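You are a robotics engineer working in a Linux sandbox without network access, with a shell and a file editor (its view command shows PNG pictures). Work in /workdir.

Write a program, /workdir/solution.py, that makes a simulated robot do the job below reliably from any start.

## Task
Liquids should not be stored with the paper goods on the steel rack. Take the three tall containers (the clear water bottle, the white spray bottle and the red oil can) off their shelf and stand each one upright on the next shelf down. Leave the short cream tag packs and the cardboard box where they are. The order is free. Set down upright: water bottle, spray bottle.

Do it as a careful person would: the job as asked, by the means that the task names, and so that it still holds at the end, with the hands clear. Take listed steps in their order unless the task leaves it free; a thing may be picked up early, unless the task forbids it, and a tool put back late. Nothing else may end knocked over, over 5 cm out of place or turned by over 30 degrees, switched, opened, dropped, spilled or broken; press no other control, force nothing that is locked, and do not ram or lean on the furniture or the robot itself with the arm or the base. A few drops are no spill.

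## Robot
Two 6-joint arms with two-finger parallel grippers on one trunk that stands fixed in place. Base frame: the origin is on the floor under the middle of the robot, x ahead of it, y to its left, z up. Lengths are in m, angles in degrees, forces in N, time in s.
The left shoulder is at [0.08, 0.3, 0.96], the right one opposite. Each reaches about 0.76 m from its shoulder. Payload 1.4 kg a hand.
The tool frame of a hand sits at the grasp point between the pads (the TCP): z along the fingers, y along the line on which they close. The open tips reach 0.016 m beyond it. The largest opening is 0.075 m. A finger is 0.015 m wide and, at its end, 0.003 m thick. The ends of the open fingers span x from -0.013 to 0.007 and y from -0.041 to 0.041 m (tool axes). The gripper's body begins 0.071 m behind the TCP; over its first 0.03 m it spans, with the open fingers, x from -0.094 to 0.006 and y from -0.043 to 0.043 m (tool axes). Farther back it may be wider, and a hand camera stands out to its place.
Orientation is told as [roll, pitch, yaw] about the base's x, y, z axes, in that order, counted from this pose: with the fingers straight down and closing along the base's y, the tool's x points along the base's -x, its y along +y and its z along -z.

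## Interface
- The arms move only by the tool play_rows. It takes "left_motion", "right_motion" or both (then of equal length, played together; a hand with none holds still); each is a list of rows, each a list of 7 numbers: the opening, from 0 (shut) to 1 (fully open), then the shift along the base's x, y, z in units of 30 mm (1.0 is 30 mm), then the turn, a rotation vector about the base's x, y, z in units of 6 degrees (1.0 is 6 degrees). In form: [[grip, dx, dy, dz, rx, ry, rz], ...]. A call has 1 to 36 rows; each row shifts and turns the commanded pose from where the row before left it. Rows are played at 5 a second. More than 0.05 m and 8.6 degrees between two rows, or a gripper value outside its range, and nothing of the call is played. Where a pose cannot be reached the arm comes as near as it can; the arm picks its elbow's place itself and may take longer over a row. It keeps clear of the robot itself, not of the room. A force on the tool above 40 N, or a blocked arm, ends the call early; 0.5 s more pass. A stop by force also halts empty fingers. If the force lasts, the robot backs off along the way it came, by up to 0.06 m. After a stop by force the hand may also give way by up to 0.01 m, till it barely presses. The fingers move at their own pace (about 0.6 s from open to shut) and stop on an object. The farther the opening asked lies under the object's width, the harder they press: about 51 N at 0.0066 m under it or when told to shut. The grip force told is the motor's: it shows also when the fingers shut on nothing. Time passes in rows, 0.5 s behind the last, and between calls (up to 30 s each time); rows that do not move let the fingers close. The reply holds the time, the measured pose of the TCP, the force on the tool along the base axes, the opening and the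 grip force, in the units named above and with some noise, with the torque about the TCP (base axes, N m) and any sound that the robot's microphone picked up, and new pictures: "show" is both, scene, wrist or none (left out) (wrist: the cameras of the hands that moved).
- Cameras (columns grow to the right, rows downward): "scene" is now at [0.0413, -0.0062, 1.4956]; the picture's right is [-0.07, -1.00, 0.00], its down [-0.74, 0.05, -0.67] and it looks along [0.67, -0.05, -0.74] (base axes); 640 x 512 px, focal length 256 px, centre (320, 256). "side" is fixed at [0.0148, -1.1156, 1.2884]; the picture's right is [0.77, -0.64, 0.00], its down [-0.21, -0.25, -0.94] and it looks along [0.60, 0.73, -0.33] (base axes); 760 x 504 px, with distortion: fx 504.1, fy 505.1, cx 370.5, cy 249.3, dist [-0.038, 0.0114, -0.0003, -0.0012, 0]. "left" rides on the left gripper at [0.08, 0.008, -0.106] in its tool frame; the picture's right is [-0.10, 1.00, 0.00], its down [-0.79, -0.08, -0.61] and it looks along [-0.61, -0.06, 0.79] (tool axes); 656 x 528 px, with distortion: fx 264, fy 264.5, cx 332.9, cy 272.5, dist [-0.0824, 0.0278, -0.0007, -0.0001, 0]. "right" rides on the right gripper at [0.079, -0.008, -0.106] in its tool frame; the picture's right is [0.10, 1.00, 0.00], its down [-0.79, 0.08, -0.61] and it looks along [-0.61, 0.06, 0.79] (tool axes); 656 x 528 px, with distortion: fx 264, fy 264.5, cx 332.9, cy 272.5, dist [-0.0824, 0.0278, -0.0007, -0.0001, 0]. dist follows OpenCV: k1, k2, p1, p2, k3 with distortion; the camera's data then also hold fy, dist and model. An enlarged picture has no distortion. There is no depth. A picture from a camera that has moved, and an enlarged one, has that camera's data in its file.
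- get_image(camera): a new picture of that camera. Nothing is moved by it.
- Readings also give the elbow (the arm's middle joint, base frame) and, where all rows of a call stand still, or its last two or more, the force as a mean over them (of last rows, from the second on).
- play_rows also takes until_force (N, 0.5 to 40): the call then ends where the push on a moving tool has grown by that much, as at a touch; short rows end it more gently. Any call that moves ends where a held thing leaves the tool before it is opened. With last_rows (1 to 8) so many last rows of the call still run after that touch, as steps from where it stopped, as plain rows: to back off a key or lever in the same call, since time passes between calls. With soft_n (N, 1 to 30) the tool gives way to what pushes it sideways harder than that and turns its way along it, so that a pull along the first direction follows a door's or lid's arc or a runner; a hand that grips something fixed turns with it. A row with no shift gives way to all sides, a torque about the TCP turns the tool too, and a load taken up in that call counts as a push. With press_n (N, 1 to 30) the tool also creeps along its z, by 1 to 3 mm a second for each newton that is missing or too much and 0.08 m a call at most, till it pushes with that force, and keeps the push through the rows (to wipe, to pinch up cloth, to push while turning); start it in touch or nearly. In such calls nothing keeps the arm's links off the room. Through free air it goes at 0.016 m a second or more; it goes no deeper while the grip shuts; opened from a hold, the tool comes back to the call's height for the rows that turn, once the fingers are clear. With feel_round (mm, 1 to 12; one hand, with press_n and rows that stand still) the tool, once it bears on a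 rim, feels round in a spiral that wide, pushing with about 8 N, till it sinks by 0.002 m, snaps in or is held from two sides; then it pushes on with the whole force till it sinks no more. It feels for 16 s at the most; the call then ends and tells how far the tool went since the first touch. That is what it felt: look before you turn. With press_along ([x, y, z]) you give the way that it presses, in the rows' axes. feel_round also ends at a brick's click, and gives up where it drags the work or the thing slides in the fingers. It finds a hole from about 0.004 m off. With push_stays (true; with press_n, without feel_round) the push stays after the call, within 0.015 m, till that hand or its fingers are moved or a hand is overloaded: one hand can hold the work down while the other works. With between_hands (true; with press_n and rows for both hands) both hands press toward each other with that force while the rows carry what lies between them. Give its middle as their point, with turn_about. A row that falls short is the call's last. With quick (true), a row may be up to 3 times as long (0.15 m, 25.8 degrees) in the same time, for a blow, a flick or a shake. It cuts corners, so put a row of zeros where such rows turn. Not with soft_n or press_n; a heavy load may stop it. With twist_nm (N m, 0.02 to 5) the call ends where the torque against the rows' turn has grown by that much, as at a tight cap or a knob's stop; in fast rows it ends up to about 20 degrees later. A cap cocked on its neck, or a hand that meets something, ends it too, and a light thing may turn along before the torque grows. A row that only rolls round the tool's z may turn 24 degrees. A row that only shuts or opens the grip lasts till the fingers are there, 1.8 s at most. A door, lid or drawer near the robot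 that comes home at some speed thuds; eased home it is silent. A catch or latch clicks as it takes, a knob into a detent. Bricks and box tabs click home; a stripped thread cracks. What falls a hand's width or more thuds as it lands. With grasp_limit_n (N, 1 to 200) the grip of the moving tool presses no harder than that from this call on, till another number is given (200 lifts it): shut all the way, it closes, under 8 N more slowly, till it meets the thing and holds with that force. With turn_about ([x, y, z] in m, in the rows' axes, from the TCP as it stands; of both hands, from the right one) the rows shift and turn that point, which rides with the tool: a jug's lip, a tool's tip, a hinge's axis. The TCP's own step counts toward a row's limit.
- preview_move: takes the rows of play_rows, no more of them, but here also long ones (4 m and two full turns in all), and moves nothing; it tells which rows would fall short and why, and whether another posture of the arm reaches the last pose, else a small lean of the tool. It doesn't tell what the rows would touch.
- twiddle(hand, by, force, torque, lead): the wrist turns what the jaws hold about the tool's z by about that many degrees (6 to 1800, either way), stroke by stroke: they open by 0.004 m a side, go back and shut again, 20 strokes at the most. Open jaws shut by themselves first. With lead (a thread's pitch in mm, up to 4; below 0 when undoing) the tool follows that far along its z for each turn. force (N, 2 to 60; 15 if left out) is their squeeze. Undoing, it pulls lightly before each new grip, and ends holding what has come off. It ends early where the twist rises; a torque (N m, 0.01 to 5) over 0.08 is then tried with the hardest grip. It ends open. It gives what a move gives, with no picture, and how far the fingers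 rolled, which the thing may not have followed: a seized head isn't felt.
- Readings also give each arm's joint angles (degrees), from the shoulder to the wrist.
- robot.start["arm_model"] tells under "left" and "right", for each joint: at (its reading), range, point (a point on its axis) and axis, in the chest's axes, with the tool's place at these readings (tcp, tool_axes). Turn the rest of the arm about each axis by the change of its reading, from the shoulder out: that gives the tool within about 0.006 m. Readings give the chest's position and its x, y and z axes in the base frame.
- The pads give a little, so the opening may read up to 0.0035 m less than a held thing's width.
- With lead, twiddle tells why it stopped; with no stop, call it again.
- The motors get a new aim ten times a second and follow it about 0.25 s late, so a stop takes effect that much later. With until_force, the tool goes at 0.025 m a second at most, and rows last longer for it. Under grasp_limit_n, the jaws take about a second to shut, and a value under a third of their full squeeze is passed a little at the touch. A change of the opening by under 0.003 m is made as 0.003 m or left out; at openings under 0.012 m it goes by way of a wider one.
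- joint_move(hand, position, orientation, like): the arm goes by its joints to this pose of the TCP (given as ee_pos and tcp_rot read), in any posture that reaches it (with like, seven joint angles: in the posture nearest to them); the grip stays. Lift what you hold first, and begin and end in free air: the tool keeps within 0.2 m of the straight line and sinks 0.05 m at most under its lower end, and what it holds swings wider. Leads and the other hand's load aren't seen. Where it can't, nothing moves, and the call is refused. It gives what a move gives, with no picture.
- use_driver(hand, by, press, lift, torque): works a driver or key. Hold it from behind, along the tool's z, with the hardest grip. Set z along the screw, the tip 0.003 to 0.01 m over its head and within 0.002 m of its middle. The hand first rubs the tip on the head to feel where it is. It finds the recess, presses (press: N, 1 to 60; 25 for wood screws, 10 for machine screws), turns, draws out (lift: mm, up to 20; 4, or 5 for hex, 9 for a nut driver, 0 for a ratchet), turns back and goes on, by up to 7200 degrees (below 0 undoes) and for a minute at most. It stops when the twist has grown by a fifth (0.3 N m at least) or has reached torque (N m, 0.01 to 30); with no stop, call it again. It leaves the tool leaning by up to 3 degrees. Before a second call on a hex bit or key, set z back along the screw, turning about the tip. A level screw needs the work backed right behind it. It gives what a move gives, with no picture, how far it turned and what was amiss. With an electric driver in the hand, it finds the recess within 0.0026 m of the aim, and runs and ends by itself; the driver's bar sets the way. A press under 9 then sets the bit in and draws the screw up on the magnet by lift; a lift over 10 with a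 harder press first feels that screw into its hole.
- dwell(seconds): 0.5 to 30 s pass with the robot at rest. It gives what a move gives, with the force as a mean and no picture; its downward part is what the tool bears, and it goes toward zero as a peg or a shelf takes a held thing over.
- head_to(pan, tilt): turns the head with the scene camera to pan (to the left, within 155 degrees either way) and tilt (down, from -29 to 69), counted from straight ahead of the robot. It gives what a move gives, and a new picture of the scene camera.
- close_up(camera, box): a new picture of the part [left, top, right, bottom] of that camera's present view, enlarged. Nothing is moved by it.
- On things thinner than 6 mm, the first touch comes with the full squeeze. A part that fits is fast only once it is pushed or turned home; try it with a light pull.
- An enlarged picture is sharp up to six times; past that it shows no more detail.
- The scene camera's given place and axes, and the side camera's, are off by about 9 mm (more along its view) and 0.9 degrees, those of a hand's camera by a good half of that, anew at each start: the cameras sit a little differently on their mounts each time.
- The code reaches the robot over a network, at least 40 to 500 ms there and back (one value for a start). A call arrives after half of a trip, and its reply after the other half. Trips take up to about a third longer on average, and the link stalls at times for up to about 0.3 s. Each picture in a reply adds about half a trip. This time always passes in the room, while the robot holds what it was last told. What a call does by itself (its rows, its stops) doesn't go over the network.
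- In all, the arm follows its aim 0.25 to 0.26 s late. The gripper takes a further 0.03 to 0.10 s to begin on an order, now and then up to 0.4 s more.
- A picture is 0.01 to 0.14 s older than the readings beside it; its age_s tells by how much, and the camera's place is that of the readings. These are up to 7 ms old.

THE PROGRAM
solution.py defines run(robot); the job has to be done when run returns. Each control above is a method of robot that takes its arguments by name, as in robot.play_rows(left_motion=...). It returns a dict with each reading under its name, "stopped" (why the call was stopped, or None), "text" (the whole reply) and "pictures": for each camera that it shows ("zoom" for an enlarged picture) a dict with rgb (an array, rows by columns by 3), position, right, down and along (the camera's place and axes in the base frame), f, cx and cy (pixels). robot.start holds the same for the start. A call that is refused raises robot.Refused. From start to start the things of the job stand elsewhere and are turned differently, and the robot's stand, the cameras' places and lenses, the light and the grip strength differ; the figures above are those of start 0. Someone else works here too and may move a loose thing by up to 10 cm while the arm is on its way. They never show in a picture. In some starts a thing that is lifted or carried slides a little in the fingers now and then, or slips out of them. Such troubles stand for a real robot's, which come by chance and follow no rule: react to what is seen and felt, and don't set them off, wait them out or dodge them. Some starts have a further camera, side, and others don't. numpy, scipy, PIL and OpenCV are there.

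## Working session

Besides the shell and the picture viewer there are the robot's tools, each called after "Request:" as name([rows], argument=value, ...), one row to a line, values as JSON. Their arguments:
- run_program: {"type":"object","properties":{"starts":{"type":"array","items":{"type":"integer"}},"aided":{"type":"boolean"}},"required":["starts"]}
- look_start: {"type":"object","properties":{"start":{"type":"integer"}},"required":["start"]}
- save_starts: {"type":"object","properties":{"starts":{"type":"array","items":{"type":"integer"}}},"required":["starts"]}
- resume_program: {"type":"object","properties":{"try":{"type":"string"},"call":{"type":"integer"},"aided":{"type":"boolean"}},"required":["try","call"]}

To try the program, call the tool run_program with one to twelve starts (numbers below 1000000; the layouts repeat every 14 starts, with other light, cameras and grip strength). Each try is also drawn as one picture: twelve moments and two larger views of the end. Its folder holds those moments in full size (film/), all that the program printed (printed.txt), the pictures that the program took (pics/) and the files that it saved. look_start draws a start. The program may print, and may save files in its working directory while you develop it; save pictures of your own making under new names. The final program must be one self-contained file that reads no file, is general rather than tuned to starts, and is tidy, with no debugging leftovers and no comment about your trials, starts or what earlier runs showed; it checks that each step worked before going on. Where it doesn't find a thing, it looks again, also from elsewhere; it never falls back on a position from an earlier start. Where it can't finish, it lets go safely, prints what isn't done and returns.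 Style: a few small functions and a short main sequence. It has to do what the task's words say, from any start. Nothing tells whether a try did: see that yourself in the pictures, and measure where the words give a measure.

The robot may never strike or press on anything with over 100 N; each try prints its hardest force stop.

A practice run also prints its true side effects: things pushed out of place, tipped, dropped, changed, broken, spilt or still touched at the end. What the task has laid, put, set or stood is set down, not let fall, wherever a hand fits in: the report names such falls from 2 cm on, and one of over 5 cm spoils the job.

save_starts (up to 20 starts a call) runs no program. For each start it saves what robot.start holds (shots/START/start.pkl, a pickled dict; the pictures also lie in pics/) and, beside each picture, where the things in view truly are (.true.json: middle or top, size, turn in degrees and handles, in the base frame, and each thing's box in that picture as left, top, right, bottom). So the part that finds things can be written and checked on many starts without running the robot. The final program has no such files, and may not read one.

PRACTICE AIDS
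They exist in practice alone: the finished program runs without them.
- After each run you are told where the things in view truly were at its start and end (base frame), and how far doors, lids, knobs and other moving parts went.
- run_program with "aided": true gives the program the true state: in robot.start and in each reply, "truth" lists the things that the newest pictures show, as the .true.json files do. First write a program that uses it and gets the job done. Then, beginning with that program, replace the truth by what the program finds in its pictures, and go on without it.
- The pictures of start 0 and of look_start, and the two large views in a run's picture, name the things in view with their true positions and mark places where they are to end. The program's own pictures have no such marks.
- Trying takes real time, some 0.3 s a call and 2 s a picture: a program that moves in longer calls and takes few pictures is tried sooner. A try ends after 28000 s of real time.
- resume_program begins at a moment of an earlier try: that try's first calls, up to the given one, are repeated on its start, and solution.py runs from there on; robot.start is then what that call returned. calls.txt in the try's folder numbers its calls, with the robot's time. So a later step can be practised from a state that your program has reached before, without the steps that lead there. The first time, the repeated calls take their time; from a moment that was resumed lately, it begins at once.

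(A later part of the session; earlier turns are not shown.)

```bash
cd /workdir && ls && cat mk.sh && sh mk.sh && wc -l src/*.py final.py && cat src/a_geom.py
```

```text
__pycache__
bench.pkl
bench.py
blk.py
blk2.py
cal.py
cal2.py
data.py
final.py
ik.py
kin0.py
lg.py
lib.py
m1.py
m2.py
mk.sh
mont.py
o1.txt
o2.txt
ov.py
pics
rect.py
rect2.py
replay.py
runs
shots
sol_keep.py
solution.py
src
src_025
start0
summ.py
t1.py
t10.py
t11.py
t2.py
t3.py
t4.py
t5.py
t6.py
t7.py
t8.py
t9.py
v
v1.py
v2.py
v3.py
v4.py
vf.py
vz.py
w1.py
w2.py
w2b.py
w3.py
w4.py
w5.py
w6.py
w7.py
w8.py
w9.py
cat src/a_geom.py src/b_plan.py src/c_look.py src/c_find.py src/d_hand.py src/e_job.py > final.py
cat final.py src/truth.py > lib.py
cat final.py src/spy.py > solution.py
   252 src/a_geom.py
    74 src/aided.py
   253 src/b_plan.py
    46 src/base0.py
    96 src/c_find.py
   159 src/c_look.py
   148 src/d_hand.py
    25 src/e1.py
    18 src/e2.py
    18 src/e3.py
    36 src/e4.py
    20 src/e4h.py
     7 src/e5.py
    58 src/e6.py
   218 src/e_job.py
    80 src/spy.py
    14 src/truth.py
  1126 final.py
  2648 total
"""Move the water bottle, the spray bottle and the oil can one shelf down, upright.

The head camera finds the rack and the containers by fitting their shapes to colour edges. A planner picks
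the hand, the grasp and a clear way; the hand camera guides the fingers and watches what they hold.

Lengths are in metres and angles in degrees; the shapes are written in millimetres. A hand pose is
(x, y, z, yaw, pitch, roll): with all angles zero the fingers point ahead and the camera hangs below them.
"""
from dataclasses import dataclass, field, replace
from itertools import product

import cv2
import numpy as np
from scipy import ndimage
from scipy.spatial import ConvexHull
from scipy.spatial.transform import Rotation

UPPER, LOWER, ROOF = 0.948, 0.524, 1.372        # tops of the rack's shelves
BEAM, RACK_WIDTH, RACK_DEPTH = 0.042, 1.13, 0.45
FULL_OPEN = 0.075
SIDE = {"left": 1, "right": -1}
UP = np.array([0.0, 0.0, 1.0])
LEVEL = np.array([[0.0, 0, 1], [0, 1, 0], [-1, 0, 0]])


# ---------------------------------------------------------------- geometry

def turn(axes, angles):
    return Rotation.from_euler(axes, angles, degrees=True).as_matrix()


def wrapped(angle):
    return (angle + 180) % 360 - 180


def heading(yaw):
    return np.array([np.cos(np.radians(yaw)), np.sin(np.radians(yaw)), 0.0])


def tool_axes(pose):
    return turn("ZYX", pose[..., 3:]) @ LEVEL


def tool_pose(position, axes):
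    return np.r_[position, Rotation.from_matrix(axes @ LEVEL.T).as_euler("ZYX", degrees=True)]


def shifted(pose, shift):
    return pose + np.concatenate([shift, np.zeros_like(shift)], -1)


def backed(pose, distance):
    """The pose drawn back along the fingers."""
    return shifted(pose, -distance * tool_axes(pose)[..., 2])


def span(step):
    """The size of a step between hand poses; a degree counts as 4 mm."""
    return np.maximum(np.linalg.norm(step[..., :3], axis=-1), 0.004 * np.linalg.norm(step[..., 3:], axis=-1))


def resample(corners, gap):
    legs = [np.linspace(a, b, int(span(b - a) / gap) + 2)[1:] for a, b in zip(corners, corners[1:])]
    return np.vstack([corners[0], *legs])


# ---------------------------------------------------------------- shapes: lists of (colour, corners of a convex piece)

def lathe(colour, *rings, squareness=2.0):
    """Slabs between rings (z, radius) or (z, half length, half width)."""
    angle = np.linspace(0, 2 * np.pi, 32, endpoint=False)
    unit = np.c_[np.cos(angle), np.sin(angle)]
    unit /= np.linalg.norm(unit, squareness, axis=1, keepdims=True)
    loops = [np.c_[unit * (ring[1], ring[-1]), np.full(32, ring[0])] / 1000 for ring in rings]
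    return [(colour, np.vstack(pair)) for pair in zip(loops, loops[1:])]


def strip(colour, *knots):
    """A bent bar in the x-z plane through knots (x, z, half thickness, half width)."""
    knots = np.array(knots, float)
    along = np.gradient(knots[:, :2], axis=0)
    across = along[:, ::-1] * (-1, 1) / np.linalg.norm(along, axis=1, keepdims=True)
    section = ((1, 0.45), (0.45, 1), (-0.45, 1), (-1, 0.45), (-1, -0.45), (-0.45, -1), (0.45, -1), (1, -0.45))
    loops = [np.array([(x + a * t * n[0], b * w, z + a * t * n[1]) for a, b in section]) / 1000
             for (x, z, t, w), n in zip(knots, across)]
    return [(colour, np.vstack(pair)) for pair in zip(loops, loops[1:])]


def slab(colour, half_width, *outline):
    """A convex outline in the x-z plane with a thickness."""
    return [(colour, np.array([(x, y, z) for x, z in outline for y in (-half_width, half_width)]) / 1000)]


def skin(pieces, gap):
    """Points about `gap` apart on the faces of the pieces."""
    points = []
    for _, corners in pieces:
        for face in corners[ConvexHull(corners).simplices]:
            n = int(2 * np.ptp(face, axis=0).max() / gap) + 1
            i, j = np.triu_indices(n + 1)
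            points.append(np.c_[i, j - i, n - j] @ face / n)
    points = np.vstack(points)
    points = points[np.argsort(-np.linalg.norm(points - points.mean(0), axis=1))]
    return points[np.unique(np.round(points / gap), axis=0, return_index=True)[1]]


def fingers(opening):
    """Both fingers in the tool's axes, through sections (z, far edge, inner face, outer face)."""
    sections = [np.array([(x, y, z) for x in (7, far) for y in faces]) / 1000 + (0, opening / 2, 0) for z, far, *faces in (
        (16, -4, 0.5, 1.2), (8, -6, -0.8, 3.3), (-6, -16, -1, 5.4), (-21, -30, -0.2, 10.5), (-37, -47, 1.7, 17.8),
        (-53, -63, 0, 24), (-66, -74, 0, 24))]
    return [("black", np.vstack(pair) * (1, side, 1)) for side in (1, -1) for pair in zip(sections, sections[1:])]


PALM = slab("black", 45, (7, -62), (-52, -62), (-94, -54), (-94, -94), (7, -94))
PALM_IN_VIEW = slab("black", 90, (7, -62), (7, -140), (-20, -140), (-20, -73))
RACK = [piece for top in (100, 1000 * LOWER, 1000 * UPPER, 1000 * ROOF)
        for piece in slab("wood", 564, (0, top), (450, top)) + slab("steel", 565, (0, top), (0, top - 41))]
RACK += [("steel", np.array([(0, side * y, z) for y in (0.565, 0.603) for z in (0, 1.5)])) for side in (1, -1)]


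class Field:
    """The distance to the nearest of some points and boxes, kept on a grid."""

    def __init__(self, low, high, cell, points, boxes=()):
        self.low, self.cell = np.array(low), cell
        self.size = ((high - self.low) / cell).astype(int) + 1
        free = np.ones(self.size, bool)
        for corners in boxes:
            free[tuple(slice(a, b + 1) for a, b in self.cells(np.array(corners)).T)] = False
        free[tuple(self.cells(points).T)] = False
        self.distance = (cell * ndimage.distance_transform_edt(free)).astype(np.float32)

    def cells(self, points):
        return np.clip(((points - self.low) / self.cell + 0.5).astype(int), 0, self.size - 1)

    def __call__(self, points):
        cells = self.cells(points)
        return self.distance[cells[..., 0], cells[..., 1], cells[..., 2]]


@dataclass(frozen=True)
class Grip:
    """A way to hold a container at which the tall fingers and the palm miss its other parts."""
    point: tuple        # (x, z) of the grasp point on the container
    widths: tuple       # least and greatest opening that means it is held there
    facing: float       # heading of the fingers against the container's x axis ...
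    leeway: float       # ... and how far it may differ
    pitches: tuple
    cost: float = 0.0
    opening: float = FULL_OPEN
    rolls: tuple = (0,)
    slack: float = 0.004    # how far the fingers may be off in height

    @property
    def place(self):
        return np.array([self.point[0], 0, self.point[1]])


class Shape:
    """Something that is only looked at."""

    def __init__(self, pieces):
        self.pieces, self.balance = pieces, np.zeros(3)


class Kind:
    """A container: its weight (N) and the height of its balance point, its shape, and how it can be held.

    `lane` is the y near which it is best put, to leave room for the others.
    """

    def __init__(self, name, weight, balance, lane, pieces, grips):
        self.name, self.weight, self.balance, self.lane = name, weight, balance * UP, lane
        self.pieces, self.grips = pieces, grips
        self.points, dense = skin(pieces, 0.025), skin(pieces, 0.004)
        self.field = Field(dense.min(0) - 0.11, dense.max(0) + 0.11, 0.005, dense)
        self.tipping = np.degrees(np.arctan2(dense[dense[:, 2] < 0.002, 1].max(), balance))     # the lean at which it falls


WATER = Kind("water bottle", 4.5, 0.085, 0.31,
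             lathe("clear", (0, 30), (4, 31), (57, 31)) + lathe("green", (57, 32), (61, 32))
             + lathe("white", (61, 32), (105, 32)) + lathe("green", (105, 32), (107, 32))
             + lathe("clear", (107, 31), (133, 32), (186, 13), (195, 13)) + lathe("yellow", (195, 16), (213, 16)),
             [Grip((0, 0.102), (0.055, 0.069), 0, 180, (18, 14), slack=0.008),
              Grip((0, 0.116), (0.055, 0.069), 0, 180, (18, 12, 7), 0.5, slack=0.008)])
SPRAY = Kind("spray bottle", 7.0, 0.085, 0.06,
             lathe("white", (0, 47, 24), (7, 52, 29), (102, 52, 29), (115, 48, 27), (150, 30, 19), (182, 14.5), (186, 13.5),
                   (210, 13.5), squareness=2.2)
             + lathe("yellow", (210, 16.5), (228, 16.5)) + lathe("yellow", (228, 11), (241, 11))
             + slab("white", 12, (-46, 251), (-46, 270), (22, 270), (31, 260), (36, 241), (-14, 241))
             + slab("white", 12, (16, 241), (36, 241), (39, 232), (34, 226))
             + slab("yellow", 8, (-58, 251), (-58, 267), (-46, 267), (-46, 251))
             + strip("yellow", (-37, 247, 4.5, 6.5), (-44, 220, 4, 6.5), (-42, 202, 3, 6.5)),
             [Grip((0, 0.188), (0.021, 0.04), 180, 93, (-6, -10, -15), opening=0.054),
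              Grip((-0.004, 0.188), (0.021, 0.04), 0, 8, (-6, -10), 0.3, opening=0.064),
              Grip((-0.004, 0.186), (0.021, 0.04), 0, 17, (-10, -13), 2.0, opening=0.07),
              Grip((-0.01, 0.082), (0.05, 0.066), 0, 10, (14, 12, 17), 1.0, slack=0.008),
              Grip((0.01, 0.085), (0.05, 0.066), 180, 10, (14, 12, 17), 1.0, slack=0.008)])
OIL = Kind("oil can", 3.0, 0.045, -0.2,
           lathe("red", (0, 39), (66, 39), (71, 37.5), (96, 17)) + lathe("brass", (96, 19), (109, 19), (112, 8), (128, 8))
           + strip("brass", (0, 128, 4.5, 4.5), (-10, 148, 4.3, 4.3), (-25, 165, 4, 4), (-50, 178, 3.5, 3.5),
                   (-80, 183, 3, 3), (-118, 182, 2.2, 2.2))
           + strip("steel", (9, 125, 1, 6), (30, 129, 1, 7), (45, 126, 1, 7), (61, 117, 1, 7))
           + strip("red", (20, 104, 1.3, 8), (52, 100, 1.3, 8), (62, 93, 1.3, 8), (64, 85, 1.3, 8), (64, 35, 1.3, 8),
                   (60, 25, 1.3, 8), (39, 13, 1.3, 8)),
           [Grip((0.003, 0.105), (0.031, 0.046), 180, 12, (28, 24, 20)),
            Grip((-0.078, 0.183), (0.002, 0.016), 0, 50, (2,), 0.3, rolls=(90, -90)),
            Grip((-0.07, 0.181), (0.002, 0.016), 75, 25, (2, 10), 2.0, rolls=(95, -85)),
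            Grip((-0.07, 0.181), (0.002, 0.016), -75, 25, (2, 10), 2.0, rolls=(85, -95))])
KINDS = (WATER, SPRAY, OIL)


@dataclass(frozen=True, eq=False)
class Thing:
    """A container at a place: `foot` is the middle of its base, `axes` its turn."""
    kind: Shape
    foot: np.ndarray
    axes: np.ndarray = field(default_factory=lambda: np.eye(3))

    def at(self, points):
        return points @ self.axes.T + self.foot

    def distance(self, points):
        return self.kind.field((points - self.foot) @ self.axes)

    def moved(self, shift, axes=np.eye(3)):
        return Thing(self.kind, axes @ self.foot + shift, axes @ self.axes)

    def turned(self, yaw):
        """The thing standing upright on its spot with that yaw."""
        return Thing(self.kind, self.foot, turn("z", yaw))

    def seen_from(self, position, axes):
        return self.moved(-position @ axes, axes.T)

    @property
    def is_up(self):
        """Whether it is nearer to the upper shelf than to the lower one."""
        return self.foot[2] > (UPPER + LOWER) / 2

    @property
    def lean(self):
        return np.degrees(np.arccos(np.clip(self.axes[2, 2], -1, 1)))

    @property
    def yaw(self):
        return np.degrees(np.arctan2(self.axes[1, 0], self.axes[0, 0]))

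    @property
    def centre(self):
        return self.at(self.kind.balance)
```

```bash
cd /workdir && cat src/b_plan.py
```

```text
# ---------------------------------------------------------------- the arm and the room it has

class Arm:
    """The arm's posture for each of some hand poses."""

    def __init__(self, side, poses):
        self.side, self.position, self.axes = side, poses[:, :3], tool_axes(poses)
        root = np.array([0.06, 0.3 * SIDE[side], 0.96])
        self.wrist = self.position - self.axes @ (0.044, 0, 0.1663)
        swing = np.arctan2(self.wrist[:, 1] - root[1], self.wrist[:, 0] - root[0])
        out = np.c_[np.cos(swing), np.sin(swing), 0 * swing]
        ahead, sink = np.sum(self.axes[:, :, 2] * out, 1), -self.axes[:, 2, 2]
        dip = np.arctan2(sink, ahead)
        self.link = out * np.cos(dip)[:, None] - UP * np.sin(dip)[:, None]
        self.top = out * np.sin(dip)[:, None] + UP * np.cos(dip)[:, None]
        self.shoulder, self.hinge = root + 0.02 * out, self.wrist - 0.074 * self.link
        self.across, self.straightness = np.c_[-out[:, 1], out[:, 0], 0 * swing], np.hypot(ahead, sink)
        far, high = np.sum((self.hinge - self.shoulder) * out, 1), (self.hinge - self.shoulder)[:, 2]
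        reach = np.hypot(far, high)
        lift = np.arctan2(far, high) - np.arccos(np.clip((0.264**2 + reach**2 - 0.2522**2) / (0.528 * reach), -1, 1))
        self.elbow = self.shoulder + 0.264 * (out * np.sin(lift)[:, None] + UP * np.cos(lift)[:, None])
        forearm = np.arctan2(far - 0.264 * np.sin(lift), high - 0.264 * np.cos(lift)) % (2 * np.pi) + 0.240
        self.hinge_angle = np.degrees(dip - forearm) + 90
        self.margins = [103 - np.abs(np.degrees(lift) - 15), 175 - np.degrees(forearm - lift), (0.509 - reach) * 550,
                        88 - np.degrees(np.arccos(np.clip(self.straightness, 0, 1))),
                        118 - np.degrees(np.arccos(np.clip(-np.sum(self.axes[:, :, 0] * self.top, 1), -1, 1)))]

    def balls(self):
        """Centres and radii of balls that enclose the forearm, the wrist and the hand camera."""
        balls = [(self.elbow + share * (self.hinge - self.elbow) + 0.02 * (1 - share) * UP, 0.055 - 0.015 * share)
                 for share in np.linspace(0, 1, 6)]
        balls += [(self.wrist - 0.037 * self.link, 0.036), (self.wrist, 0.032)]
        balls += [(self.wrist + rise * self.top + ahead * self.link, 0.03) for rise in (0.04, 0.062) for ahead in (0.012, -0.02)]
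        balls += [(self.position + self.axes @ centre, radius) for *centre, radius in (
            (-0.044, 0, -0.11, 0.032), (-0.044, 0, -0.14, 0.03), (0.0, 0, -0.12, 0.009), (0.025, 0, -0.12, 0.009),
            (0.05, 0, -0.12, 0.009), (0.086, 0.008 * SIDE[self.side], -0.115, 0.019))]
        return np.stack([centre for centre, _ in balls], 1), np.array([radius for _, radius in balls])

    def leads(self, load):
        """Point, axis and angle by which each soft joint has to be led to bear the load, from the hand inward."""
        joints = ((self.wrist, self.axes[:, :, 2], 10), (self.wrist, self.top, 10), (self.hinge, self.across, 10),
                  (self.elbow, self.across, 80), (self.shoulder, self.across, 80))     # stiffness in N m a radian
        for point, axis, stiffness in joints:
            lever = self.position + self.axes @ load.centre - point
            yield point, axis, load.kind.weight * (lever[:, 1] * axis[:, 0] - lever[:, 0] * axis[:, 1]) / stiffness

    def spare(self, load=None):
        """The degrees left to the nearest joint limit."""
        lead = np.degrees(list(self.leads(load))[2][2]) if load else 0
        return np.min([*self.margins, 88 - np.abs(self.hinge_angle + lead)], axis=0)

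    def droop(self, load):
        """The angle by which the loaded fingers point below their aim."""
        return np.degrees(np.abs(sum(angle for _, _, angle in list(self.leads(load))[2:]))) * self.straightness

    def aims(self, load=None, share=1.0):
        """The positions and turns to command, so that the hand rests at the poses with that share of the load."""
        position, turns = self.position, Rotation.from_matrix(self.axes)
        for point, axis, angle in self.leads(load) if load else ():
            bend = Rotation.from_rotvec(axis * (share * angle)[:, None])
            position, turns = point + bend.apply(position - point), bend * turns
        return position, turns


HAND_POINTS = skin(fingers(FULL_OPEN) + PALM, 0.025)


def rest_pose(side):
    return np.array([0.30, 0.32 * SIDE[side], 1.03, 0, 45, 0])


def surroundings(front, middle, clutter):
    """The distance field of the rack, the robot's stand and the things that stay."""
    right, left = middle - RACK_WIDTH / 2, middle + RACK_WIDTH / 2
    boxes = [((front, right, top - BEAM), (front + RACK_DEPTH, left, top)) for top in (LOWER, UPPER, ROOF)]
    boxes += [((front - 0.005, y, 0), (front + 0.04, y + 0.045, 2)) for y in (right - 0.035, left - 0.01)]
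    boxes += [((-0.1, -0.45, 0.79), (0.18, 0.45, 0.865)), ((-0.1, -0.1, 0), (0.1, 0.1, 0.8))]
    return Field((0.0, -0.62, 0.44), (0.92, 0.62, 1.43), 0.007, clutter, boxes)


@dataclass(frozen=True)
class Room:
    """What one arm has to keep clear of, the other arm at rest included."""
    hand: "Hand"
    front: float
    fixed: Field
    things: tuple

    @property
    def side(self):
        return self.hand.side

    def gap(self, points):
        other_arm = np.abs(points - (0.13, -0.32 * SIDE[self.side], 1.13)) - (0.2, 0.07, 0.22)
        gaps = [thing.distance(points) - (0 if thing.is_up else 0.015) for thing in self.things]      # those put down are less sure
        return np.min([self.fixed(points), other_arm.max(-1), *gaps], axis=0)

    def clearance(self, poses, load=None):
        """For each pose, the least gap of arm, hand and load (a thing in the tool's axes); joint limits count too."""
        arm = Arm(self.side, poses)
        centres, radii = arm.balls()
        riders = np.vstack([HAND_POINTS, load.at(load.kind.points)]) if load else HAND_POINTS
        points = np.concatenate([centres, riders @ arm.axes.transpose(0, 2, 1) + poses[:, None, :3]], 1)
        gaps = self.gap(points) - np.r_[radii, np.zeros(len(riders))]
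        return np.minimum(gaps.min(1), 0.004 * self.hand.arm(poses).spare(load))

    def without(self, kind):
        return replace(self, things=tuple(thing for thing in self.things if thing.kind is not kind))


def crowding(clearance, wanted=0.04):
    return np.maximum(0, 1 - clearance / wanted) ** 2


def route(room, start, goal, guesses, load=None, tries=400):
    """A short, roomy way from start to goal, improved from the best of some guessed lists of corners.

    With a load, the second corner is a halt, where the hand must droop too little to count as blocked.
    Returns the way's cost, its least clearance and its corners.
    """
    def cost(corners):
        poses = resample(np.array([start, *corners, goal]), 0.02)
        clearance = room.clearance(poses, load)[1:]
        price = span(np.diff(poses, axis=0)) @ (1 + 30 * crowding(clearance)) + 3 * crowding(clearance.min(), 0.025)
        if load:
            droop = room.hand.arm(corners[1]).droop(load)[0]
            price += np.sum(((poses[:, 4] - start[4]) / 40) ** 2) / 3 + max(0, droop - MOST_DROOP)
        return price

    costs = [cost(corners) for corners in guesses]
    least, best = min(costs), np.array(guesses[int(np.argmin(costs))], float)
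    chance = np.random.default_rng(0)
    for _ in range(tries):
        step = chance.normal(size=6) * (0.025, 0.04, 0.025, 10, 4, 0) * (chance.random(6) < 0.5) * chance.choice((0.4, 1.5))
        first = chance.integers(len(best))
        trial = best.copy()
        trial[first:first + chance.integers(1, 3)] += step
        if (price := cost(trial)) < least:
            least, best = price, trial
    corners = np.array([start, *best, goal])
    return least, room.clearance(resample(corners, 0.008), load).min(), corners


# ---------------------------------------------------------------- plans

STAND_OFF, LIFT, HOVER, LEAST_GAP, MOST_DROOP = 0.11, 0.028, 0.04, 0.008, 4.5


@dataclass(frozen=True)
class Plan:
    cost: float
    side: str
    thing: Thing
    grip: Grip
    grasp: np.ndarray
    way: np.ndarray = None

    @property
    def load(self):
        return self.thing.seen_from(self.grasp[:3], tool_axes(self.grasp))


def lifted(grasp):
    return shifted(grasp, LIFT * UP - 0.3 * LIFT * heading(grasp[3]))


def withdrawn(pose):
    """The pose after leaving a container; fingers that pointed upward are lowered on the way, to spare the wrist."""
    return backed(np.maximum(pose, (-np.inf,) * 4 + (5, -np.inf)), STAND_OFF)


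def cheapest(options, count):
    return sorted(options, key=lambda option: option.cost)[:count]


def grasps(room, thing, failed):
    """The grasps that this arm can come in to and lift from; the ways of holding that have failed cost more."""
    others = room.without(thing.kind)
    for grip in thing.kind.grips:
        offsets = np.linspace(-grip.leeway, grip.leeway, 2 * int(grip.leeway / 6) + 3)
        for offset, pitch, roll in product(offsets, grip.pitches, grip.rolls):
            yaw = wrapped(thing.yaw + grip.facing + offset)
            if abs(yaw) > 85:
                continue
            grasp = np.r_[thing.at(grip.place), yaw, pitch, roll]
            clearance = others.clearance(resample([backed(grasp, STAND_OFF), grasp, lifted(grasp)], 0.02))
            if clearance.min() > LEAST_GAP:
                askew = 0 if grip.leeway == 180 else (offset / grip.leeway) ** 2
                cost = 6 * crowding(clearance.min()) + 0.3 * askew + 0.02 * abs(pitch - grip.pitches[0]) + grip.cost
                cost += 0.2 * (yaw / 60) ** 2 + 1.5 * failed.count((room.side, grip))
                yield Plan(cost, room.side, thing, grip, grasp)


def spots(room, plan):
    """Free places on the lower shelf, the best first: the cost, the hand's pose above it and its pose at the end.

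    The hand may come in tilted forward, which spares the loaded wrist, and right the container as the shelf takes it.
    """
    load = plan.load
    x, y, yaw, tilt = np.array(list(product((0.10, 0.13, 0.16, 0.19, 0.22), np.arange(-0.36, 0.37, 0.03), range(-60, 61, 15), (0, 6)))).T
    feet = np.c_[room.front + x, y, 0 * x + LOWER]
    ends, above = (np.c_[feet + rise * UP, yaw, 0 * x + plan.grasp[4] + lean, 0 * x + plan.grasp[5]] for rise, lean in ((0, 0), (HOVER, tilt)))
    ends, above = (shifted(poses, -tool_axes(poses) @ load.foot) for poses in (ends, above))
    clearance = np.min([room.clearance(ends), room.clearance(withdrawn(ends)), room.clearance(above, load)], axis=0)
    costs = 6 * crowding(clearance) + 100 * (x - 0.13) ** 2 + 50 * (y - load.kind.lane) ** 2 + 0.08 * tilt
    for thing in room.things:
        if not thing.is_up:
            costs += 6 * crowding(np.linalg.norm(feet - thing.foot, axis=1), 0.2)
    return [(costs[i], above[i], ends[i]) for i in np.argsort(costs) if clearance[i] > LEAST_GAP]


def with_carry(room, plan):
    """The plan with a way to the lower shelf, or None. The way's first and last legs take up and give up the weight."""
    start, sign = lifted(plan.grasp), SIDE[room.side]

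    def way(spot_cost, above, end, tries):
        guesses = [[shifted(start, 0.01 * UP - 0.06 * heading(start[3])),
                    (room.front - 0.1, sign * high_y, start[2] + 0.02, -sign * 80, *start[4:]),
                    (room.front - 0.1, sign * low_y, above[2] + 0.04, -sign * yaw, above[4] + tilt, above[5]),
                    shifted(above, 0.01 * UP - 0.06 * heading(above[3]))]
                   for high_y, low_y, yaw, tilt in product((0.1, -0.04), (0.1, -0.04, -0.2), (45, 70), (0, 10))]
        cost, gap, corners = route(room, start, above, guesses, plan.load, tries)
        corners = np.vstack([plan.grasp, plan.grasp, corners, shifted(above, -HOVER * UP), end])
        return gap, replace(plan, cost=plan.cost + spot_cost + cost, way=corners)

    for spot in sorted(spots(room, plan)[:45:4], key=lambda spot: way(*spot, 0)[1].cost)[:2]:
        gap, found = way(*spot, 600)
        if gap > LEAST_GAP:
            return found
    return None


def best_plan(rooms, wanted, failed):
    """The easiest move among the wanted things, or None."""
    options = [plan for thing in wanted for room in rooms.values() for plan in cheapest(grasps(room, thing, failed), 1)]
    plans = []
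    for option in cheapest(options, 6):
        if plan := with_carry(rooms[option.side].without(option.thing.kind), option):
            plans.append(plan)
        if len(plans) == 2:
            break
    return cheapest(plans, 1)[0] if plans else None


def free_way(room, start, goal):
    """Corners of a way for the empty hand, or None."""
    sign = SIDE[room.side]
    guesses = [np.linspace(start, goal, 5)[1:4]]
    guesses += [[(x, y * sign, start[2], yaw * sign, max(start[4], 20), 0), (x, y * sign, (start[2] + goal[2]) / 2, yaw * sign, 45, 0),
                 (x, y * sign, goal[2], yaw * sign, max(goal[4], 20), 0)] for x, y, yaw in product((0.36, 0.42), (0.2, 0.05), (-20, -50))]
    _, gap, corners = route(room, start, goal, guesses, tries=300)
    return corners if gap > min(LEAST_GAP, *room.clearance(corners[[0, -1]])) - 0.004 else None
```

```bash
cd /workdir && cat src/c_look.py src/c_find.py
```

```text
# ---------------------------------------------------------------- pictures

AS_TOLD = np.zeros(3), np.eye(3)
FAINT_EDGE = 0.03


class View:
    """A picture, kept as log colours and their gradients, and its camera; `mount` corrects it in its own axes."""

    def __init__(self, picture, mount=AS_TOLD):
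        self.position = np.array(picture["position"])
        self.axes = np.array([picture[name] for name in ("right", "down", "along")]).T
        self.remount(mount)
        self.focal = np.array([picture["f"], picture.get("fy", picture["f"])])
        self.centre = np.array([picture["cx"], picture["cy"]]) - 0.5
        lens = np.vstack([np.c_[np.diag(self.focal), self.centre], UP])
        self.rgb = cv2.undistort(np.asarray(picture["rgb"], np.uint8), lens, np.array(picture.get("dist", np.zeros(5))))
        red, green, blue = np.log(cv2.GaussianBlur(self.rgb.astype(np.float32), (0, 0), 0.8) + 12).transpose(2, 0, 1)
        self.colour = np.dstack([(red + green + blue) / 3, red - green, green - blue])
        dy, dx = np.gradient(self.colour, axis=(0, 1))
        self.tensor = np.dstack([np.sum(dx * dx - dy * dy, 2), np.sum(2 * dx * dy, 2), np.sum(dx * dx + dy * dy, 2)])
        self.edges = {0: self.tensor[..., :2] / (self.tensor[..., 2:] + FAINT_EDGE**2)}

    def project(self, points):
        """Pixels and depths."""
        local = (points - self.position) @ self.axes
        depth = np.maximum(local[..., 2], 0.01)
        return self.centre + self.focal * local[..., :2] / depth[..., None], depth

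    def remount(self, mount):
        self.position, self.axes = self.position + self.axes @ mount[0], self.axes @ mount[1]

    def mount(self, seen, known):
        """The correction that makes a thing which was seen at one pose appear at its known pose."""
        position, axes = known.at((self.position - seen.foot) @ seen.axes), known.axes @ seen.axes.T @ self.axes
        return (position - self.position) @ self.axes, self.axes.T @ axes

    def edginess(self, pixels, normals, blur=0):
        """From -1 to 1: how plainly an edge with that normal runs through each pixel."""
        if blur not in self.edges:
            self.edges[blur] = cv2.GaussianBlur(self.edges[0], (0, 0), blur)
        return np.sum(sample(self.edges[blur], pixels) * doubled(normals), -1)


def doubled(normals):
    return np.stack([normals[..., 0] ** 2 - normals[..., 1] ** 2, 2 * normals[..., 0] * normals[..., 1]], -1)


def sample(image, pixels):
    return cv2.remap(image, np.atleast_3d(pixels).astype(np.float32), None, cv2.INTER_LINEAR)


def silhouettes(view, thing):
    """For each piece: its colour, depth, outline corners in space and in pixels, and the outward normals of its sides."""
    for colour, corners in thing.kind.pieces:
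        points = thing.at(corners)
        pixels, depths = view.project(points)
        ring = cv2.convexHull(pixels.astype(np.float32), returnPoints=False)[:, 0]
        sides = np.roll(pixels[ring], -1, 0) - pixels[ring]
        yield colour, depths.mean(), points[ring], pixels[ring], sides[:, ::-1] * (1, -1) / (np.hypot(*sides.T)[:, None] + 1e-9)


def within(pixels, corners, normals, margin=0.0):
    return np.all(pixels @ normals.T < np.sum(corners * normals, 1) + margin, axis=1)


def outline(view, thing, others=(), step=3.0):
    """Points on the visible colour borders of a thing: in space, in pixels, and their normals."""
    shapes = list(silhouettes(view, thing))
    points, normals, owners = [], [], []
    for owner, (_, _, corners, pixels, sides) in enumerate(shapes):
        marks = np.r_[0, np.cumsum(np.hypot(*(np.roll(pixels, -1, 0) - pixels).T))]
        at = np.interp(np.arange(0.5, marks[-1], max(step, marks[-1] / 600)), marks, np.arange(len(marks)))
        side = at.astype(int)
        points.append(corners[side] + (at - side)[:, None] * (np.roll(corners, -1, 0) - corners)[side])
        normals.append(sides[side])
        owners += [owner] * len(side)
    points, normals, owners = np.vstack(points), np.vstack(normals), np.array(owners)
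    pixels, depths = view.project(points)
    colours = np.array([shape[0] for shape in shapes])[owners]
    seen = np.all((pixels > 4) & (pixels < np.array(view.rgb.shape[1::-1]) - 5), axis=1)
    for index, (colour, depth, _, corners, sides) in enumerate(shapes):
        seen &= ~(within(pixels + 0.7 * normals, corners, sides) & ((colours == colour) | (depths > depth)) & (owners != index))
    for other in others:
        for colour, depth, _, corners, sides in silhouettes(view, other):
            seen &= ~(within(pixels, corners, sides, 3) & ((depths > depth) | (colour == "black")))
    return points[seen], pixels[seen], normals[seen]


def changed(thing, change, pivot):
    """The thing shifted along and turned about its own axes, round a pivot."""
    axes = thing.axes @ Rotation.from_rotvec(change[3:], degrees=True).as_matrix() @ thing.axes.T
    return thing.moved(pivot - axes @ pivot + thing.axes @ change[:3], axes)


def motions(view, thing, points, pivot):
    """How far each point's pixel goes for each of the six changes of the thing."""
    pixels = view.project(points)[0]
    nudges = [0.001 * axis for axis in thing.axes.T] + [np.cross(np.radians(0.001) * axis, points - pivot) for axis in thing.axes.T]
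    return np.stack([(view.project(points + 0.01 * nudge)[0] - pixels) / 1e-5 for nudge in nudges], -1)


def best(fits):
    return max(fits, key=lambda found: found[1])


def likeliest(view, guess, spread, others, pivot, count):
    """Changes of the guess, in units of their spread, that bring its outline near edges: found by chance, then improved."""
    points, _, normals = outline(view, guess, others)
    points, normals = (part[::len(part) // 120 + 1] for part in (points - pivot, normals))
    chance = np.random.default_rng(0)

    def scores(changes, blur):
        real = (changes * spread).reshape(-1, 2, 3) @ guess.axes.T
        turns = Rotation.from_rotvec(-real[:, 1], degrees=True).as_matrix()
        found = view.edginess(view.project(points @ turns + pivot + real[:, :1])[0], normals, blur).mean(1)
        return found.reshape(changes.shape[:-1]) * (1 - 0.01 * np.sum(changes**2, -1))

    changes = chance.normal(size=(800 * count, 6))
    changes = changes[np.argsort(-scores(changes, 3.0))[:4 * count]]
    for scatter, blur in ((0.3, 3.0), (0.15, 2.0), (0.08, 1.5)):
        trials = changes[:, None] + scatter * chance.normal(size=(len(changes), 60, 6)) * chance.random((60, 6))
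        found = scores(trials, blur)
        changes = trials[np.arange(len(trials)), found.argmax(1)][np.argsort(-found.max(1))]
    return changes[:count]


def refine(view, guess, spread, others, pivot, change):
    """Draw the changed guess onto the edges near its outline. Returns its pose and its score from 0 to 1."""
    for reach in (8, 5, 5, 3, 2, 0):
        thing = changed(guess, change * spread, pivot)
        points, pixels, normals = outline(view, thing, others)
        if len(points) < 20:
            return guess, 0.0
        if not reach:
            return thing, view.edginess(pixels[None], normals).mean()
        offsets = np.arange(-1.5 * reach, 1.5 * reach + 0.1, 0.5)
        tensor = sample(view.tensor, pixels[:, None] + offsets[:, None] * normals[:, None])
        across = np.sum(tensor[..., :2] * doubled(normals)[:, None], -1)
        ridges = (across >= ndimage.maximum_filter1d(across, 5, axis=1)) * np.maximum(across, 0) / (tensor[..., 2] + FAINT_EDGE**2)
        effect = np.einsum("ni,nij->nj", normals, motions(view, thing, points, pivot) * spread)
        step = np.zeros(6)
        for width in np.geomspace(reach, reach / 2.5, 4):
            pull = ridges**2 * np.exp(-0.5 * ((offsets - (effect @ step)[:, None]) / width) ** 2)
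            pull /= (pull.sum(1, keepdims=True) + 0.15) * 4 * width**2
            step = np.linalg.solve(effect.T * pull.sum(1) @ effect + np.eye(6), effect.T @ (pull @ offsets) - change)
        change = change + step


def fit(view, guess, spread, others=(), pivot=None, count=5):
    """The pose near the guess whose outline lies best on the picture's edges, and its score from 0 to 1.

    `spread` is how far the three shifts and the three turns round the pivot may be off.
    """
    if len(outline(view, guess, others)[0]) < 20:
        return guess, 0.0
    case = view, guess, np.array(spread), others, guess.centre if pivot is None else pivot
    return best(refine(*case, change) for change in likeliest(*case, count))


# ---------------------------------------------------------------- finding things

def peaks(places, scores, apart, count):
    """The best-scoring places that lie some way apart."""
    scores = scores.copy()
    for _ in range(count):
        place = places[np.argmax(scores)]
        scores[np.linalg.norm(places - place, axis=1) < apart] = -np.inf
        yield place


def find_rack(view):
    """The rack, whose foot lies under the middle of its front, as the camera sees it; and the fit's score."""
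    rack = Thing(Shape(RACK), np.array([0.5, 0, 0]))
    points, _, normals = outline(view, rack, step=8)
    shifts = np.array(list(product(np.arange(-0.12, 0.12, 0.008), np.arange(-0.36, 0.36, 0.01), [0])))
    scores = view.edginess(view.project(points + shifts[:, None])[0], normals, 3.0).mean(1)
    return best(fit(view, rack.moved(shift), (0.03, 0.03, 0.01, 0.9, 0.9, 0.9), pivot=view.position)
                for shift in peaks(shifts, scores, 0.06, 2))


def ramp(values, zero, one):
    return np.clip((values - zero) / (one - zero), 0, 1)


def colour_match(view, kind, feet):
    """From 0 to 1: how well the colours along the container's axis show where it would stand on each foot."""
    light, reddish, yellowish = view.colour.transpose(2, 0, 1)
    tints = {"yellow": ramp(yellowish, 0.6, 1.0) * ramp(reddish, 0.6, 0.4), "red": ramp(reddish, 0.6, 1.0),
             "white": ramp(yellowish, 0.3, 0.15) * ramp(light, 4.3, 4.9)}
    matches = []
    for tint, image in tints.items():
        marks = [corners.mean(0) for colour, corners in kind.pieces if colour == tint and abs(corners[:, 0].mean()) < 0.001]
        if marks:
            image = cv2.GaussianBlur(image, (0, 0), view.focal[0] / 200)
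            matches.append(sample(image, view.project(feet[:, None] + marks)[0]).mean(1))
    return np.mean(matches, axis=0)


def settle(view, guess, others, step):
    """The upright pose near the guess that fits best, whatever its yaw, which is tried in steps."""
    def fitted(thing):
        return fit(view, thing, (0.015, 0.015, 1e-4, 0.01, 0.01, step), others, count=1)

    def likeness(thing):
        _, pixels, normals = outline(view, thing, others)
        return view.edginess(pixels[None], normals, 1.5).sum() / (len(pixels) + 1) if len(pixels) else 0

    if guess.kind is WATER:
        return fitted(guess)
    found = best(fitted(guess.turned(yaw)) for yaw in range(0, 360, 8 * step))
    turns = sorted((found[0].turned(yaw) for yaw in range(0, 360, step)), key=likeness)
    return best([found, *map(fitted, turns[-3:])])


def search(view, kind, rack, level, others):
    """The likeliest upright pose of a container on a shelf, and its score from shape and colour."""
    feet = rack.at(np.array(list(product(np.arange(0.01, 0.42, 0.006), np.arange(-0.54, 0.54, 0.006), [level]))))
    fits = [settle(view, Thing(kind, foot), others, 15) for foot in peaks(feet, colour_match(view, kind, feet), 0.05, 3)]
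    return best((thing, score * (0.6 + 0.4 * colour_match(view, kind, thing.foot[None])[0])) for thing, score in fits)


def from_above(view, rack, height, things):
    """A level plane in the rack in 5 mm cells: their places, their colours less the wood's, and which of them are in view."""
    cells = rack.at(np.dstack(np.broadcast_arrays(*np.ogrid[0.015:0.36:0.005, -0.54:0.54:0.005], height)))
    hidden = np.zeros(view.rgb.shape[:2], np.uint8)
    for thing in (rack, *things):
        for _, _, corners, ring, _ in silhouettes(view, thing):
            if corners[:, 2].max() > height + 0.003:
                cv2.fillConvexPoly(hidden, ring.round().astype(np.int32), 1)
    pixels = view.project(cells)[0]
    seen, colour = sample(cv2.dilate(hidden, np.ones((5, 5))), pixels) == 0, sample(view.colour, pixels)
    wood = np.array([np.median(row[shown] if shown.any() else row, axis=0) for row, shown in zip(colour, seen)])
    return cells, ndimage.gaussian_filter1d(colour - wood[:, None], 1.2, axis=0), seen


def blobs(mask, least):
    labels, count = ndimage.label(ndimage.binary_closing(mask, np.ones((3, 4))), np.ones((3, 3)))
    return [labels == label for label in range(1, count + 1) if np.sum(labels == label) > least]


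def clutter(view, rack, level, things):
    """Points that fill whatever else is on a shelf: low things with pale tops, and long, dark ones, taken to be tall."""
    cells, colour, seen = from_above(view, rack, level + 0.036, things)
    pale = colour @ (1, -1, -1)
    tops = [cells[blob] for blob in blobs(seen & (np.minimum(pale, ndimage.white_tophat(pale, (1, 23))) > 0.2), 45)]
    cells, colour, seen = from_above(view, rack, level, things)
    edges = (np.linalg.norm(np.gradient(colour, axis=1), axis=2) > 0.08) | (np.linalg.norm(colour[..., 1:], axis=2) > 0.5)
    tops += [cells[ndimage.binary_dilation(blob, iterations=8)] + 0.125 * UP        # flaps overhang a box's base
             for blob in blobs(seen & edges, 250) if colour[blob][:, 0].mean() < -0.2]
    points = np.vstack([np.zeros((0, 3))] + [top - drop * UP for top in tops for drop in np.arange(0, top[0, 2] - level, 0.007)])
    for thing in things:
        points = points[thing.distance(points) > 0.02]
    return points
```

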